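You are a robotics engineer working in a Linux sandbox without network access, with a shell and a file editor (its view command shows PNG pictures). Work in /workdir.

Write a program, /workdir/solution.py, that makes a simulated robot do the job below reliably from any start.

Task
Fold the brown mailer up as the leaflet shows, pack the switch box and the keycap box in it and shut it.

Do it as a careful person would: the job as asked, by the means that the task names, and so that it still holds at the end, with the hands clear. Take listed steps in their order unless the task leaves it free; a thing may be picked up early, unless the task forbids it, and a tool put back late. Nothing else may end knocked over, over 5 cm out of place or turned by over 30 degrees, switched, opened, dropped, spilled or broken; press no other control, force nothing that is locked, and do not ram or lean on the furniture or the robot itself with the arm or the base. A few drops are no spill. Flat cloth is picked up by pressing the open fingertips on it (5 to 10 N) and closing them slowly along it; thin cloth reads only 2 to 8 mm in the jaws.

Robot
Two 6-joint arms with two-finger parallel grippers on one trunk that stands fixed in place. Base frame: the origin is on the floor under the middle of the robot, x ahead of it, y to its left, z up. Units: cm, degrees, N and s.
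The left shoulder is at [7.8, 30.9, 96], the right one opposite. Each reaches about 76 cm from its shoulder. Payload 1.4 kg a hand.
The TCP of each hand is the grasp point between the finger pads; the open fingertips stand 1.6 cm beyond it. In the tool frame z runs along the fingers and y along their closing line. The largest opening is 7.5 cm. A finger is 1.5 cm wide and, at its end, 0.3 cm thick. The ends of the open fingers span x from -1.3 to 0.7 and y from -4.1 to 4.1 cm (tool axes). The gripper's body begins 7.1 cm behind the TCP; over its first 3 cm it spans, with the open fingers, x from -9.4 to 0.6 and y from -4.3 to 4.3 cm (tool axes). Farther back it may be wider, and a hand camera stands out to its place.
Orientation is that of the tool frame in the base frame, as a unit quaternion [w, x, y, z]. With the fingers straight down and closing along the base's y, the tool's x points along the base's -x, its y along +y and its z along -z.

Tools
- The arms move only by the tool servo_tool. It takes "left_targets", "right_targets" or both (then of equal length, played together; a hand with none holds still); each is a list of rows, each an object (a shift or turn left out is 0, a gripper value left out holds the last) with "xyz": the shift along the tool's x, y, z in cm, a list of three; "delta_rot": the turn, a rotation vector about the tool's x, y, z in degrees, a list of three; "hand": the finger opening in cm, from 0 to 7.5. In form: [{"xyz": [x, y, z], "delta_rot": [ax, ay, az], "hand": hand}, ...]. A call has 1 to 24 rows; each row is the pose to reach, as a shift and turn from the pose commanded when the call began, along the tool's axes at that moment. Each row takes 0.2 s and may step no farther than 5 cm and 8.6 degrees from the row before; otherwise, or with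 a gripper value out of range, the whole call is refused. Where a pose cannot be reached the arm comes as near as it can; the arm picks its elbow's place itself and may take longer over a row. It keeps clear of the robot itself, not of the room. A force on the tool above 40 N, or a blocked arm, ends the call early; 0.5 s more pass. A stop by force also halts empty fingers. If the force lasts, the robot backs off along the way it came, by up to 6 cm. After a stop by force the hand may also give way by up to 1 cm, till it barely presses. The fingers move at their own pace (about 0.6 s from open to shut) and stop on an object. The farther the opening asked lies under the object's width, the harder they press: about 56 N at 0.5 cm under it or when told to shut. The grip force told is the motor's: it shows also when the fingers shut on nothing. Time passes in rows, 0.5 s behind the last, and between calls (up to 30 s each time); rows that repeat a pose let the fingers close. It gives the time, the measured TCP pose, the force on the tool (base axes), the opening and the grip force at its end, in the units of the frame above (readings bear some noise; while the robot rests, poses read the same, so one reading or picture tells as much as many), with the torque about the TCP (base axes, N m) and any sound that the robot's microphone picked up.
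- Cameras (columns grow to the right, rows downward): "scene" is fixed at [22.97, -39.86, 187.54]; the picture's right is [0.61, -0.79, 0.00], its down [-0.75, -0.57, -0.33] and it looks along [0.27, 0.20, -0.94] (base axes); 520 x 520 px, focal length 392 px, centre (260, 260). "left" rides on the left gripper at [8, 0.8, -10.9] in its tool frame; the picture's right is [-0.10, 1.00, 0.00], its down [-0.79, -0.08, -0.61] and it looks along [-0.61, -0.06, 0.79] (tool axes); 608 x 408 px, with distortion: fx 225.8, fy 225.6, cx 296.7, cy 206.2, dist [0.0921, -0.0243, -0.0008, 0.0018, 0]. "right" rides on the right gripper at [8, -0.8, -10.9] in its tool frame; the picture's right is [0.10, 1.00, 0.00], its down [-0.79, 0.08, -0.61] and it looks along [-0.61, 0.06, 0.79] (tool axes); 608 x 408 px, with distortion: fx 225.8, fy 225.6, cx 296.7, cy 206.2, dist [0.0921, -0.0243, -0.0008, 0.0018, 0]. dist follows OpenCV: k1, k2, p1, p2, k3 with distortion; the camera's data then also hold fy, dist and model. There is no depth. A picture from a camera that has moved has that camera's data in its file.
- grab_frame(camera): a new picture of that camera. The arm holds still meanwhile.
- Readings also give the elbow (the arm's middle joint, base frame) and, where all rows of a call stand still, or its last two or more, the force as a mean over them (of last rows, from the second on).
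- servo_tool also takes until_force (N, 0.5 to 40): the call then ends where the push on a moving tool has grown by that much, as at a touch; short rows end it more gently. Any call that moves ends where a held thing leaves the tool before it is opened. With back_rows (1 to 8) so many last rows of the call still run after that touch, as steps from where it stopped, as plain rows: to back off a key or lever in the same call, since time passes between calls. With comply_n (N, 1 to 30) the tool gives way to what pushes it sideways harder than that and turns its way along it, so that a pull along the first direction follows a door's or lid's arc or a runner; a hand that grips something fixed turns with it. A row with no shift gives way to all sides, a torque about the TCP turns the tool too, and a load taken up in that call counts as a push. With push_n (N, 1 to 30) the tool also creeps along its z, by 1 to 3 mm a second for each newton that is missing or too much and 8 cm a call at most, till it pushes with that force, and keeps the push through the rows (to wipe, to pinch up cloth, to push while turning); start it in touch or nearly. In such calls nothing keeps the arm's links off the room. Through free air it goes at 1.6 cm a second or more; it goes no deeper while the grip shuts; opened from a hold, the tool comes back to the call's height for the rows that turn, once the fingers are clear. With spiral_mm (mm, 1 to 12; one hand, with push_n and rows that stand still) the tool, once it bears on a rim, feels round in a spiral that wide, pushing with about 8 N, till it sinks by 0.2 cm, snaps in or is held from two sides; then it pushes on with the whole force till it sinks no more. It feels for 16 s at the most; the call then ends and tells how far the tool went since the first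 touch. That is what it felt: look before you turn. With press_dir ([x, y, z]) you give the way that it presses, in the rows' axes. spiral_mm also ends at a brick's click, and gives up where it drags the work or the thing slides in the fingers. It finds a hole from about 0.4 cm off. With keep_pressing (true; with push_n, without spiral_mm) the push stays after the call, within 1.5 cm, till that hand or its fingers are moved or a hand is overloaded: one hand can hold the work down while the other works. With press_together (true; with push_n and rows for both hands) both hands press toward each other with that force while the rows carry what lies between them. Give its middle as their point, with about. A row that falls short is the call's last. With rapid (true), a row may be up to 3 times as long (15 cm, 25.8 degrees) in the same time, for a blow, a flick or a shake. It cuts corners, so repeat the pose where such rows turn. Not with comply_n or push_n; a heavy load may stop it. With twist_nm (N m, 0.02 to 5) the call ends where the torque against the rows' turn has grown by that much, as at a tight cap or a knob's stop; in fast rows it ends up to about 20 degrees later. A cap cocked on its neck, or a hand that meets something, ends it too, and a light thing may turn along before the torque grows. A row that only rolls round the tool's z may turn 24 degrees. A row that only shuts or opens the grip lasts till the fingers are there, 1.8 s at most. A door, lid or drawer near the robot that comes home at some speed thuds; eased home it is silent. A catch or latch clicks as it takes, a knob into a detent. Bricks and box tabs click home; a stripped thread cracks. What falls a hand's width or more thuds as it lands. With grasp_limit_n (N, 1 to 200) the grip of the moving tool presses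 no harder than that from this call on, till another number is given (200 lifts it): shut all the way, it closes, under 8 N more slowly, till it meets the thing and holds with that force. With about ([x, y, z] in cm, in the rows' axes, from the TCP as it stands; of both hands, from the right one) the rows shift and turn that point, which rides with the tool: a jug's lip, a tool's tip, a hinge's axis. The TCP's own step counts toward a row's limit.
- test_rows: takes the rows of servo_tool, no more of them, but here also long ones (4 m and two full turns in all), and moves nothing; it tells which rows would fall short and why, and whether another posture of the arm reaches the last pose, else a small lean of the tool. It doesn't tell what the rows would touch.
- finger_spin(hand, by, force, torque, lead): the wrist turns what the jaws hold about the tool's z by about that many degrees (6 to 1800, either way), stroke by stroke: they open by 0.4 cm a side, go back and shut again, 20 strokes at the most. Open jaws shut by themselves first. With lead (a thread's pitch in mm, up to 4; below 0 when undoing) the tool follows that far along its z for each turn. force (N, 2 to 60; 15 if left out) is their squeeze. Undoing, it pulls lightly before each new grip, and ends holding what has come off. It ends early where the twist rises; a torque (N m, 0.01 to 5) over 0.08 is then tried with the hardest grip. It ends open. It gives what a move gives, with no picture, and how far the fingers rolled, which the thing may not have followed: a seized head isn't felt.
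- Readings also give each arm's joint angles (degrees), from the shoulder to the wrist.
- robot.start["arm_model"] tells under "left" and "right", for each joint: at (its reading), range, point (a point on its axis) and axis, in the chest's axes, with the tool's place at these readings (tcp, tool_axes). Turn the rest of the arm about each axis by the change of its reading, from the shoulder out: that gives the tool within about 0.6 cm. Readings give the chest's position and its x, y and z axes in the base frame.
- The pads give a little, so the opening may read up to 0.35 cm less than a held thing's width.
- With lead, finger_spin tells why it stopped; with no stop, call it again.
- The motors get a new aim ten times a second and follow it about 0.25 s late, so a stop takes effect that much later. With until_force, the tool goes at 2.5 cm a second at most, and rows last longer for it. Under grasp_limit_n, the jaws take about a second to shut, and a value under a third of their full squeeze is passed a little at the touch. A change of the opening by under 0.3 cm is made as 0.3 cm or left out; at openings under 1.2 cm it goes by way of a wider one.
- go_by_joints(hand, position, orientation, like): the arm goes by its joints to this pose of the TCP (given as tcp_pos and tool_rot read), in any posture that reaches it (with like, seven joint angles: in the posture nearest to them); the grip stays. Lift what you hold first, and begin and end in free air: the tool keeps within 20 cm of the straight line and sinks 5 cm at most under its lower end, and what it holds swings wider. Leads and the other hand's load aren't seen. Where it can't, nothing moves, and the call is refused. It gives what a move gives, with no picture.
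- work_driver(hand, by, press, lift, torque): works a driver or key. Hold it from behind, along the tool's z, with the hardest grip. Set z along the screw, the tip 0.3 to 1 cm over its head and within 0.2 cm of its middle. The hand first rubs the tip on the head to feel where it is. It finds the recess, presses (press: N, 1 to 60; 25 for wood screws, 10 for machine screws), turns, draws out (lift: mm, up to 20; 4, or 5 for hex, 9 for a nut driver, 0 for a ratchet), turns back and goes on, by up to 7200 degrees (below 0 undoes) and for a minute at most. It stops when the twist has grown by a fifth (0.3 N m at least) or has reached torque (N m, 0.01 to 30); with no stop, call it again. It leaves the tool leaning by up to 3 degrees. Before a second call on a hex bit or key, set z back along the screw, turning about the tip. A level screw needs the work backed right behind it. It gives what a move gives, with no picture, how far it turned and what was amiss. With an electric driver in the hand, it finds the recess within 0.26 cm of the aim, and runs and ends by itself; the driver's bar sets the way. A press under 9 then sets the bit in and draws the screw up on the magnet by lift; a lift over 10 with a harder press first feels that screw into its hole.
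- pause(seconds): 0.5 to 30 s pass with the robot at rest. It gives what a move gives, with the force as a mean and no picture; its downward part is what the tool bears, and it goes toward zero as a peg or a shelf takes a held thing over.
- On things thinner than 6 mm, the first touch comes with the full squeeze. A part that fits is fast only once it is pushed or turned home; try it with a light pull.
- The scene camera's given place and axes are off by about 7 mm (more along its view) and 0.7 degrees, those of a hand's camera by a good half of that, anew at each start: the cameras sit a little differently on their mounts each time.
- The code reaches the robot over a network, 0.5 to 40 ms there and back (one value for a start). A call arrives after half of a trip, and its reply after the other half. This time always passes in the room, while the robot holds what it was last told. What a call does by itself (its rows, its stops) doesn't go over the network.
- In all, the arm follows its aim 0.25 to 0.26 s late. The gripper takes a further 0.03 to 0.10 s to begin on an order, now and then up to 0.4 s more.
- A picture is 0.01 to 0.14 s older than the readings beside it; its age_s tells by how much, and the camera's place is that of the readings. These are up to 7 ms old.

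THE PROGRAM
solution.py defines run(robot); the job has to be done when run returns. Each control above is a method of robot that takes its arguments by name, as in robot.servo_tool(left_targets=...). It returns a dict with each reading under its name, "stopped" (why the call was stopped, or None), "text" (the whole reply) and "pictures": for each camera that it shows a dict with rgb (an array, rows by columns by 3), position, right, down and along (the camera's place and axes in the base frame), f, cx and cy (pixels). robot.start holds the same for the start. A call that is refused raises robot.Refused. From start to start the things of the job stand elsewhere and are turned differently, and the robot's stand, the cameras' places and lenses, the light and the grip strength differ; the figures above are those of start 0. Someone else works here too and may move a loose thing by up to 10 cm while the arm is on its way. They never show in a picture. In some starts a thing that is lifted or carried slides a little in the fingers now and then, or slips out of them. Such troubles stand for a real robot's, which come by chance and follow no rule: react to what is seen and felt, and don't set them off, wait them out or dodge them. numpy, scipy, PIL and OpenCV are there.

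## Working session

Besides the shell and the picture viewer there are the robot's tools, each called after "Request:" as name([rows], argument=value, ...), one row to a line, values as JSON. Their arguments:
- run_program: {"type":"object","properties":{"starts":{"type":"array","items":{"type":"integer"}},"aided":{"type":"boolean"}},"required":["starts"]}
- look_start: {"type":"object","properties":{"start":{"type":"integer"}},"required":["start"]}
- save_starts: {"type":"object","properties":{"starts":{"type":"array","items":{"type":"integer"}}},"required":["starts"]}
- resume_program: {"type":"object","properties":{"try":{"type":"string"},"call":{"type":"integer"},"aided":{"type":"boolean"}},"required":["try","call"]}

Start 0 reads:
time_s: 0.0
left_tcp_pos: [28.19, 43.34, 95.13]
left_tool_rot: [-0.007, -0.002, 1.0, 0.003]
left_ft_force: [-0.4, 0.5, 0.4]
left_torque: [0.02, 0.03, 0.03]
left_finger_gap: 7.49
left_grip_force: 0.2
left_joint angles: [-26.3, 6.4, 0.0, 104.4, 69.7, 90.6, -26.1]
left_elbow: [10.41, 32.2, 122.21]
right_tcp_pos: [29.43, -56.15, 95.43]
right_tool_rot: [0.001, 0.003, 1.0, -0.009]
right_ft_force: [-0.3, -0.3, -0.5]
right_torque: [-0.03, 0.0, 0.01]
right_finger_gap: 7.49
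right_grip_force: 0.0
right_joint angles: [-43.0, 23.9, 0.0, 81.3, 74.0, 90.7, -42.7]
right_elbow: [15.3, -38.71, 120.11]
chest position: [0.01, -0.0, 96.0]
chest axes: [[1.0, 0.0, 0.0], [0.0, 1.0, 0.0], [0.0, 0.0, 1.0]]
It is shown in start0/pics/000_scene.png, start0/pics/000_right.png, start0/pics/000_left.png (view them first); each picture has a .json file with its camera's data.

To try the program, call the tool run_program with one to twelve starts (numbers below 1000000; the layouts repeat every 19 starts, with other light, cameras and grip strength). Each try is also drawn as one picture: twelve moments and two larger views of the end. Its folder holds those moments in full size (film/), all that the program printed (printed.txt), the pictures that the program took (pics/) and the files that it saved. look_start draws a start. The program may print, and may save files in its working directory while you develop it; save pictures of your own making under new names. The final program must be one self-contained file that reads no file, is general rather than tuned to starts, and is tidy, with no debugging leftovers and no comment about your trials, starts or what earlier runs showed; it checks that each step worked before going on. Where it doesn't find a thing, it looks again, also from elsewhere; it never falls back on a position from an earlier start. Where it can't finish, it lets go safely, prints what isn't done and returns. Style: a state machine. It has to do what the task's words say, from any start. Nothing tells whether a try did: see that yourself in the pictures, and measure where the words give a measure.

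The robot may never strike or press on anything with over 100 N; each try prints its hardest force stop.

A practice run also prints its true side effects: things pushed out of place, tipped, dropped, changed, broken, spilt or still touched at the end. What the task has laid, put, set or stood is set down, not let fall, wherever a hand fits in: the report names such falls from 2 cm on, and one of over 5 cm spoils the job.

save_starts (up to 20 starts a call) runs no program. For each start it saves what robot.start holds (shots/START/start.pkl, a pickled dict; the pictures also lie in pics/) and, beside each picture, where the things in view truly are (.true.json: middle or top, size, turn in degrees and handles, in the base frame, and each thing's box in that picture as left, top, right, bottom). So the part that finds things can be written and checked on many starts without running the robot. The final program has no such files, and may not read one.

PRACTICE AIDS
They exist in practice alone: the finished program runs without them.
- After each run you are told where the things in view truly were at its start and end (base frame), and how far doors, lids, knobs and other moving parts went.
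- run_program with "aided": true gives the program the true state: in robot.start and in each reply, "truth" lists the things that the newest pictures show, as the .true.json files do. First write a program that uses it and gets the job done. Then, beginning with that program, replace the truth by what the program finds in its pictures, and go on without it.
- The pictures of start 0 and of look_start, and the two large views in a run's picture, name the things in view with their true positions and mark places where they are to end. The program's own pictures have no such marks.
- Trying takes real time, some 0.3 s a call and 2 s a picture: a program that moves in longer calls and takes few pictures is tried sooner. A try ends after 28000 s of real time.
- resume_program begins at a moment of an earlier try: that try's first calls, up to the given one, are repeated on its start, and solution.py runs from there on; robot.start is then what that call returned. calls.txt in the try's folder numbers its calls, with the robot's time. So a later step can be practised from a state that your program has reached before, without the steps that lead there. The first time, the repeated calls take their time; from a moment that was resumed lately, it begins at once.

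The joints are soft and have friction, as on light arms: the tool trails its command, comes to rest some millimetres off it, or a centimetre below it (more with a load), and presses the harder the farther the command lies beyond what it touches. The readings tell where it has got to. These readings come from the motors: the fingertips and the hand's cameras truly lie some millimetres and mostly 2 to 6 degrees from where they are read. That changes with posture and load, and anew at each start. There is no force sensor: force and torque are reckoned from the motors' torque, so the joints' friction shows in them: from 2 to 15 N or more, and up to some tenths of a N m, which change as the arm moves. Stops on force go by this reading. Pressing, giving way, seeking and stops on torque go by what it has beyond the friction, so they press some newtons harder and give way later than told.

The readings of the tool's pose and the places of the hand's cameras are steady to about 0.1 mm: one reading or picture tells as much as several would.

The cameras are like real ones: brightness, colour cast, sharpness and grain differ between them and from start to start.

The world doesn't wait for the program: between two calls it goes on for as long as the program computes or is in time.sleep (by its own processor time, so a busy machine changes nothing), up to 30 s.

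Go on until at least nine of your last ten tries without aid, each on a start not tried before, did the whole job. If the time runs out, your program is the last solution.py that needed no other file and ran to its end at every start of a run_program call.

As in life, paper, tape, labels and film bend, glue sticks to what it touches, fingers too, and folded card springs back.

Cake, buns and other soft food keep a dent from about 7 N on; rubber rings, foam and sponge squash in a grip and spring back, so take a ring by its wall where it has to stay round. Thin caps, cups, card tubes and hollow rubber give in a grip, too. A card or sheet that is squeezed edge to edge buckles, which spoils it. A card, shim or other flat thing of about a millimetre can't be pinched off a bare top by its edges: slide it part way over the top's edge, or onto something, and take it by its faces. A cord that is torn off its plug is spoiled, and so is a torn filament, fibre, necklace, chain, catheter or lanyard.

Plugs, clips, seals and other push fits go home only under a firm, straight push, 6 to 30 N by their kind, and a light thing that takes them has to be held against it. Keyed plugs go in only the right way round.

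```bash
cd /workdir; ls -laR . | head -50; cat start0/pics/*.json; nproc; free -g; python3 -c "import cv2,scipy,numpy;print(cv2.__version__,scipy.__version__,numpy.__version__)"; pip list 2>/dev/null
```

```text
.:
total 16
drwxr-xr-x  4 agent agent 4096 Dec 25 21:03 .
drwxr-xr-x 22 root  root  4096 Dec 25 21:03 ..
drwxr-xr-x  2 agent agent 4096 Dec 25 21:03 pics
drwxr-xr-x  3 agent agent 4096 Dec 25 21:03 start0

./pics:
total 8
drwxr-xr-x 2 agent agent 4096 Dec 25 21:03 .
drwxr-xr-x 4 agent agent 4096 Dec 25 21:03 ..

./start0:
total 12
drwxr-xr-x 3 agent agent 4096 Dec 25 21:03 .
drwxr-xr-x 4 agent agent 4096 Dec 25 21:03 ..
drwxr-xr-x 2 agent agent 4096 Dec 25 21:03 pics

./start0/pics:
total 1048
drwxr-xr-x 2 agent agent   4096 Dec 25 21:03 .
drwxr-xr-x 3 agent agent   4096 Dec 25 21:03 ..
-rw-r--r-- 1 agent agent    272 Jan  1  1970 000_left.json
-rw-r--r-- 1 agent agent 359113 Jan  1  1970 000_left.png
-rw-r--r-- 1 agent agent    275 Jan  1  1970 000_right.json
-rw-r--r-- 1 agent agent 293451 Jan  1  1970 000_right.png
-rw-r--r-- 1 agent agent    196 Jan  1  1970 000_scene.json
-rw-r--r-- 1 agent agent 395671 Jan  1  1970 000_scene.png
{"position": [20.27, 44.0, 106.24], "right": [0.0939, 0.9956, 0.0031], "down": [0.7955, -0.077, 0.601], "along": [0.5986, -0.054, -0.7992], "f": 225.8, "cx": 296.7, "cy": 206.2, "fy": 225.6, "dist": [0.0921, -0.0243, -0.0008, 0.0018, 0], "model": "radial", "age_s": 0.074}{"position": [21.44, -56.75, 106.44], "right": [-0.0921, 0.9956, -0.018], "down": [0.787, 0.0838, 0.6112], "along": [0.6101, 0.0422, -0.7912], "f": 225.8, "cx": 296.7, "cy": 206.2, "fy": 225.6, "dist": [0.0921, -0.0243, -0.0008, 0.0018, 0], "model": "radial", "age_s": 0.083}{"position": [22.97, -39.86, 187.54], "right": [0.6092, -0.793, 0.0], "down": [-0.7474, -0.5742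, -0.3343], "along": [0.2651, 0.2037, -0.9425], "f": 391.6, "cx": 260.0, "cy": 260.0, "age_s": 0.087}2
               total        used        free      shared  buff/cache   available
Mem:               3           0           3           0           0           3
Swap:              0           0           0
4.12.0 1.16.1 2.3.5
```

View /workdir/start0/pics/000_scene.png

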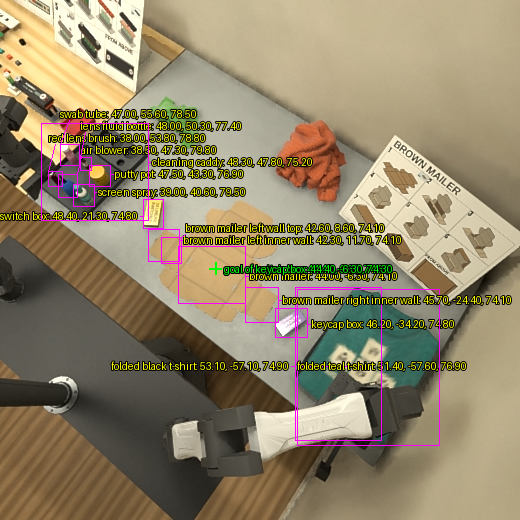

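View /workdir/start0/pics/000_right.png

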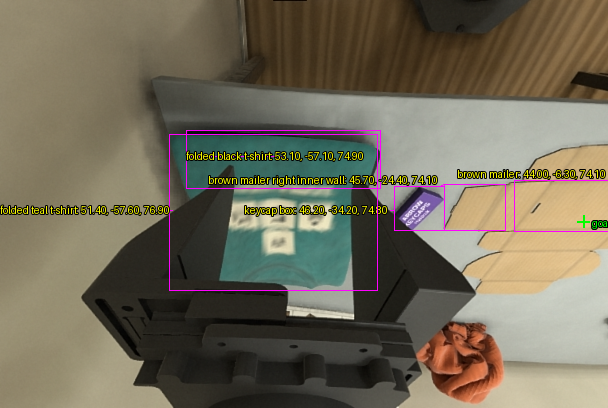

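View /workdir/start0/pics/000_left.png

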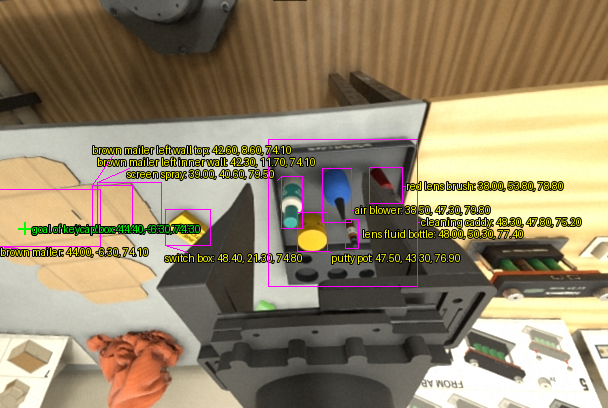

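Request:
save_starts(starts=[0,1,2,3,4,5,6,7,8,9,10,11,12,13,14,15,16,17,18])

```text
shots/0: start.pkl, pics/000_scene.true.json, pics/000_right.true.json, pics/000_left.true.json
shots/1: start.pkl, pics/000_scene.true.json, pics/000_right.true.json, pics/000_left.true.json
shots/2: start.pkl, pics/000_scene.true.json, pics/000_right.true.json, pics/000_left.true.json
shots/3: start.pkl, pics/000_scene.true.json, pics/000_right.true.json, pics/000_left.true.json
shots/4: start.pkl, pics/000_scene.true.json, pics/000_right.true.json, pics/000_left.true.json
shots/5: start.pkl, pics/000_scene.true.json, pics/000_right.true.json, pics/000_left.true.json
shots/6: start.pkl, pics/000_scene.true.json, pics/000_right.true.json, pics/000_left.true.json
shots/7: start.pkl, pics/000_scene.true.json, pics/000_right.true.json, pics/000_left.true.json
shots/8: start.pkl, pics/000_scene.true.json, pics/000_right.true.json, pics/000_left.true.json
shots/9: start.pkl, pics/000_scene.true.json, pics/000_right.true.json, pics/000_left.true.json
shots/10: start.pkl, pics/000_scene.true.json, pics/000_right.true.json, pics/000_left.true.json
shots/11: start.pkl, pics/000_scene.true.json, pics/000_right.true.json, pics/000_left.true.json
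shots/12: start.pkl, pics/000_scene.true.json, pics/000_right.true.json, pics/000_left.true.json
shots/13: start.pkl, pics/000_scene.true.json, pics/000_right.true.json, pics/000_left.true.json
shots/14: start.pkl, pics/000_scene.true.json, pics/000_right.true.json, pics/000_left.true.json
shots/15: start.pkl, pics/000_scene.true.json, pics/000_right.true.json, pics/000_left.true.json
shots/16: start.pkl, pics/000_scene.true.json, pics/000_right.true.json, pics/000_left.true.json
shots/17: start.pkl, pics/000_scene.true.json, pics/000_right.true.json, pics/000_left.true.json
shots/18: start.pkl, pics/000_scene.true.json, pics/000_right.true.json, pics/000_left.true.json
```

```bash
cd /workdir; ls shots/0 shots/0/pics; cat shots/0/pics/000_scene.true.json; python3 -c "
import pickle
d=pickle.load(open('shots/0/start.pkl','rb'))
for k,v in d.items():
    if k!='pictures': print(k,':',v)
for k,v in d['pictures'].items():
    print(k,{a:(b if a!='rgb' else b.shape) for a,b in v.items()})
"
```

```text
shots/0:
pics
start.pkl

shots/0/pics:
000_left.json
000_left.png
000_left.true.json
000_right.json
000_right.png
000_right.true.json
000_scene.json
000_scene.png
000_scene.true.json
{"time_s": 0.0, "things": [{"name": "brown mailer", "centre": [44.0, -6.3, 74.1], "size": [17.6, 10.3, 0.3], "yaw": -85.0, "tilt": 0, "foot_top_z": [74.0, 74.3], "box": [178, 246, 245, 303]}, {"name": "switch box", "centre": [48.4, 21.3, 74.8], "size": [9.0, 4.6, 1.7], "yaw": -147.0, "tilt": 0, "foot_top_z": [74.0, 75.7], "box": [143, 199, 163, 228]}, {"name": "brown mailer inside", "top": [44.4, -6.3, 74.3], "size": [13.2, 7.6], "yaw": -85.0}, {"name": "keycap box", "centre": [46.2, -34.2, 74.8], "size": [8.5, 4.0, 1.7], "yaw": 161.0, "tilt": 0, "foot_top_z": [74.0, 75.7], "box": [275, 308, 307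, 337]}, {"name": "screen spray", "centre": [39.0, 40.6, 79.5], "size": [3.0, 3.0, 10.2], "yaw": -90.0, "tilt": 0, "foot_top_z": [74.4, 84.6], "box": [73, 184, 94, 206]}, {"name": "air blower", "centre": [38.5, 47.3, 79.8], "size": [4.0, 4.0, 10.8], "yaw": -90.0, "tilt": 0, "foot_top_z": [74.4, 85.2], "box": [58, 174, 77, 197]}, {"name": "red lens brush", "centre": [38.0, 53.8, 78.8], "size": [2.0, 2.0, 8.9], "yaw": -90.0, "tilt": 0, "foot_top_z": [74.4, 83.3], "box": [48, 171, 62, 186]}, {"name": "putty pot", "centre": [47.5, 43.3, 76.9], "size": [5.0, 5.0, 5.0], "yaw": -90.0, "tilt": 0, "foot_top_z": [74.4, 79.4], "box": [89, 165, 110, 186]}, {"name": "lens fluid bottle", "centre": [48.0, 50.3, 77.4], "size": [1.6, 1.6, 6.1], "yaw": -90.0, "tilt": 0, "foot_top_z": [74.4, 80.5], "box": [80, 157, 91, 170]}, {"name": "swab tube", "centre": [47.0, 55.6, 78.5], "size": [2.6, 2.6, 8.2], "yaw": -90.0, "tilt": 0, "foot_top_z": [74.4, 82.6], "box": [60, 144, 79, 165]}, {"name": "folded teal t-shirt", "centre": [51.4, -57.6, 76.9], "size": [28.6, 37.2, 2.0], "yaw": -89.0, "tilt": 0, "foot_top_z": [76.0, 77.9], "box": [297, 289, 439, 445]}, {"name": "folded black t-shirt", "centre": [53.1, -57.1, 74.9], "size": [28.6, 37.2, 2.0], "yaw": -91.0, "tilt": 0, "foot_top_z": [73.6, 76.2], "box": [295, 287, 381, 440]}, {"name": "cleaning caddy", "centre": [48.3, 47.8, 75.2], "size": [20.6, 30.6, 2.4], "yaw": -90.0, "tilt": 0, "foot_top_z": [74.0, 76.4], "box": [41, 123, 148, 220]}, {"name": "brown mailer left inner wall", "centre": [42.3, 11.7, 74.1], "handles": [[42.2, 13.8, 74.1]], "moves": "turns", "axis": [1.0, 0.09, 0.0], "pivot": [42.6, 8.9, 74.1], "now": -0.0, "shut_open": [90.0, 0.0], "box": [148, 229, 179, 261]}, {"name": "brown mailer right inner wall", "centre": [45.7, -24.4,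 74.1], "handles": [[45.9, -26.5, 74.1]], "moves": "turns", "axis": [-1.0, -0.09, 0.0], "pivot": [45.4, -21.6, 74.1], "now": -0.0, "shut_open": [90.0, 0.0], "box": [245, 287, 278, 322]}, {"name": "brown mailer left wall top", "centre": [42.6, 8.6, 74.1], "moves": "turns", "axis": [1.0, 0.09, 0.0], "pivot": [42.7, 8.2, 74.1], "now": -0.0, "shut_open": [90.0, 0.0], "box": [161, 237, 181, 263]}]}stopped : None
text : time_s: 0.0
left_tcp_pos: [28.19, 43.34, 95.13]
left_tool_rot: [-0.007, -0.002, 1.0, 0.003]
left_ft_force: [-0.4, 0.5, 0.4]
left_torque: [0.02, 0.03, 0.03]
left_finger_gap: 7.49
left_grip_force: 0.2
left_joint angles: [-26.3, 6.4, 0.0, 104.4, 69.7, 90.6, -26.1]
left_elbow: [10.41, 32.2, 122.21]
right_tcp_pos: [29.43, -56.15, 95.43]
right_tool_rot: [0.001, 0.003, 1.0, -0.009]
right_ft_force: [-0.3, -0.3, -0.5]
right_torque: [-0.03, 0.0, 0.01]
right_finger_gap: 7.49
right_grip_force: 0.0
right_joint angles: [-43.0, 23.9, 0.0, 81.3, 74.0, 90.7, -42.7]
right_elbow: [15.3, -38.71, 120.11]
chest position: [0.01, -0.0, 96.0]
chest axes: [[1.0, 0.0, 0.0], [0.0, 1.0, 0.0], [0.0, 0.0, 1.0]]
time_s : 0.0
left_tcp_pos : [28.19, 43.34, 95.13]
left_tool_rot : [-0.007, -0.002, 1.0, 0.003]
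left_ft_force : [-0.4, 0.5, 0.4]
left_torque : [0.02, 0.03, 0.03]
left_finger_gap : 7.49
left_grip_force : 0.2
left_joint angles : [-26.3, 6.4, 0.0, 104.4, 69.7, 90.6, -26.1]
left_elbow : [10.41, 32.2, 122.21]
right_tcp_pos : [29.43, -56.15, 95.43]
right_tool_rot : [0.001, 0.003, 1.0, -0.009]
right_ft_force : [-0.3, -0.3, -0.5]
right_torque : [-0.03, 0.0, 0.01]
right_finger_gap : 7.49
right_grip_force : 0.0
right_joint angles : [-43.0, 23.9, 0.0, 81.3, 74.0, 90.7, -42.7]
right_elbow : [15.3, -38.71, 120.11]
chest position : [0.01, -0.0, 96.0]
chest axes : [[1.0, 0.0, 0.0], [0.0, 1.0, 0.0], [0.0, 0.0, 1.0]]
arm_model : {'left': {'at': [-26.33, 6.44, 0.0, 104.43, 69.7, 90.6, -26.13], 'range': [[-148.0, 173.0], [-88.0, 118.0], [0.0, 0.0], [2.0, 175.0], [-88.0, 88.0], [2.0, 178.0], [-118.0, 118.0]], 'point': [[6.0, 30.0, -4.09], [7.79, 30.88, 0.0], [7.79, 30.88, 0.0], [10.45, 32.2, 26.23], [32.88, 43.3, 23.11], [36.35, 45.02, 15.67], [32.77, 43.29, 12.18]], 'axis': [[0.0, 0.0, -1.0], [-0.4435, 0.8963, 0.0], [0.0, 0.0, 0.0], [-0.4435, 0.8963, 0.0], [-0.4435, 0.8963, 0.0], [0.8962, 0.4435, -0.01], [0.0135, -0.0049, 0.9999]], 'slides': [False, False, False, False, False, False, False], 'tcp': [28.19, 43.34, -0.86], 'tool_axes': [[-0.9999, -0.0035, 0.0135], [-0.0035, 1.0, 0.005], [-0.0135, 0.0049, -0.9999]]}, 'right': {'at': [-42.96, 23.93, 0.0, 81.34, 74.03, 90.69, -42.67], 'range': [[-148.0, 173.0], [-88.0, 118.0], [0.0, 0.0], [2.0, 175.0], [-88.0, 88.0], [2.0, 178.0], [-118.0, 118.0]], 'point': [[6.0, -30.0, -4.09], [7.47, -31.36, 0.0], [7.47, -31.36, 0.0], [15.3, -38.66, 24.13], [33.75, -55.84, 23.47], [36.71, -58.6, 16.12], [33.82, -55.97, 12.54]], 'axis': [[0.0, 0.0, 1.0], [0.6815, 0.7318, 0.0], [0.0, 0.0, 0.0], [0.6815, 0.7318, 0.0], [0.6815, 0.7318, 0.0], [-0.7317, 0.6815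, -0.0124], [0.0009, -0.0172, -0.9999]], 'slides': [False, False, False, False, False, False, False], 'tcp': [29.43, -56.17, -0.56], 'tool_axes': [[-1.0, 0.0052, -0.001], [0.0052, 0.9998, -0.0172], [0.0009, -0.0172, -0.9999]]}}
scene {'position': array([ 22.97, -39.86, 187.54]), 'right': array([ 0.6092, -0.793 ,  0.    ]), 'down': array([-0.7474, -0.5742, -0.3343]), 'along': array([ 0.2651,  0.2037, -0.9425]), 'f': 391.6, 'cx': 260.0, 'cy': 260.0, 'age_s': 0.087, 'rgb': (520, 520, 3)}
right {'position': array([ 21.44, -56.75, 106.44]), 'right': array([-0.0921,  0.9956, -0.018 ]), 'down': array([0.787 , 0.0838, 0.6112]), 'along': array([ 0.6101,  0.0422, -0.7912]), 'f': 225.8, 'cx': 296.7, 'cy': 206.2, 'fy': 225.6, 'dist': array([ 0.0921, -0.0243, -0.0008,  0.0018,  0.    ]), 'model': 'radial', 'age_s': 0.083, 'rgb': (408, 608, 3)}
left {'position': array([ 20.27,  44.  , 106.24]), 'right': array([0.0939, 0.9956, 0.0031]), 'down': array([ 0.7955, -0.077 ,  0.601 ]), 'along': array([ 0.5986, -0.054 , -0.7992]), 'f': 225.8, 'cx': 296.7, 'cy': 206.2, 'fy': 225.6, 'dist': array([ 0.0921, -0.0243, -0.0008,  0.0018,  0.    ]), 'model': 'radial', 'age_s': 0.074, 'rgb': (408, 608, 3)}
```

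```bash
cd /workdir; mkdir -p tmp; python3 -c "
from PIL import Image
im=Image.open('shots/0/pics/000_scene.png')
im.crop((330,125,520,315)).resize((1140,1140),Image.LANCZOS).save('tmp/a.png')
im.crop((120,170,330,380)).resize((1050,1050),Image.LANCZOS).save('tmp/b.png')
ims=[Image.open(f'shots/{i}/pics/000_scene.png') for i in range(19)]
W=Image.new('RGB',(520*4,520*3))
for i in range(12): W.paste(ims[i],(520*(i%4),520*(i//4)))
W.save('tmp/c.png')
W=Image.new('RGB',(520*4,520*2))
for i in range(12,19): W.paste(ims[i],(520*((i-12)%4),520*((i-12)//4)))
W.save('tmp/d.png')
"
```

```text
(no output)
```

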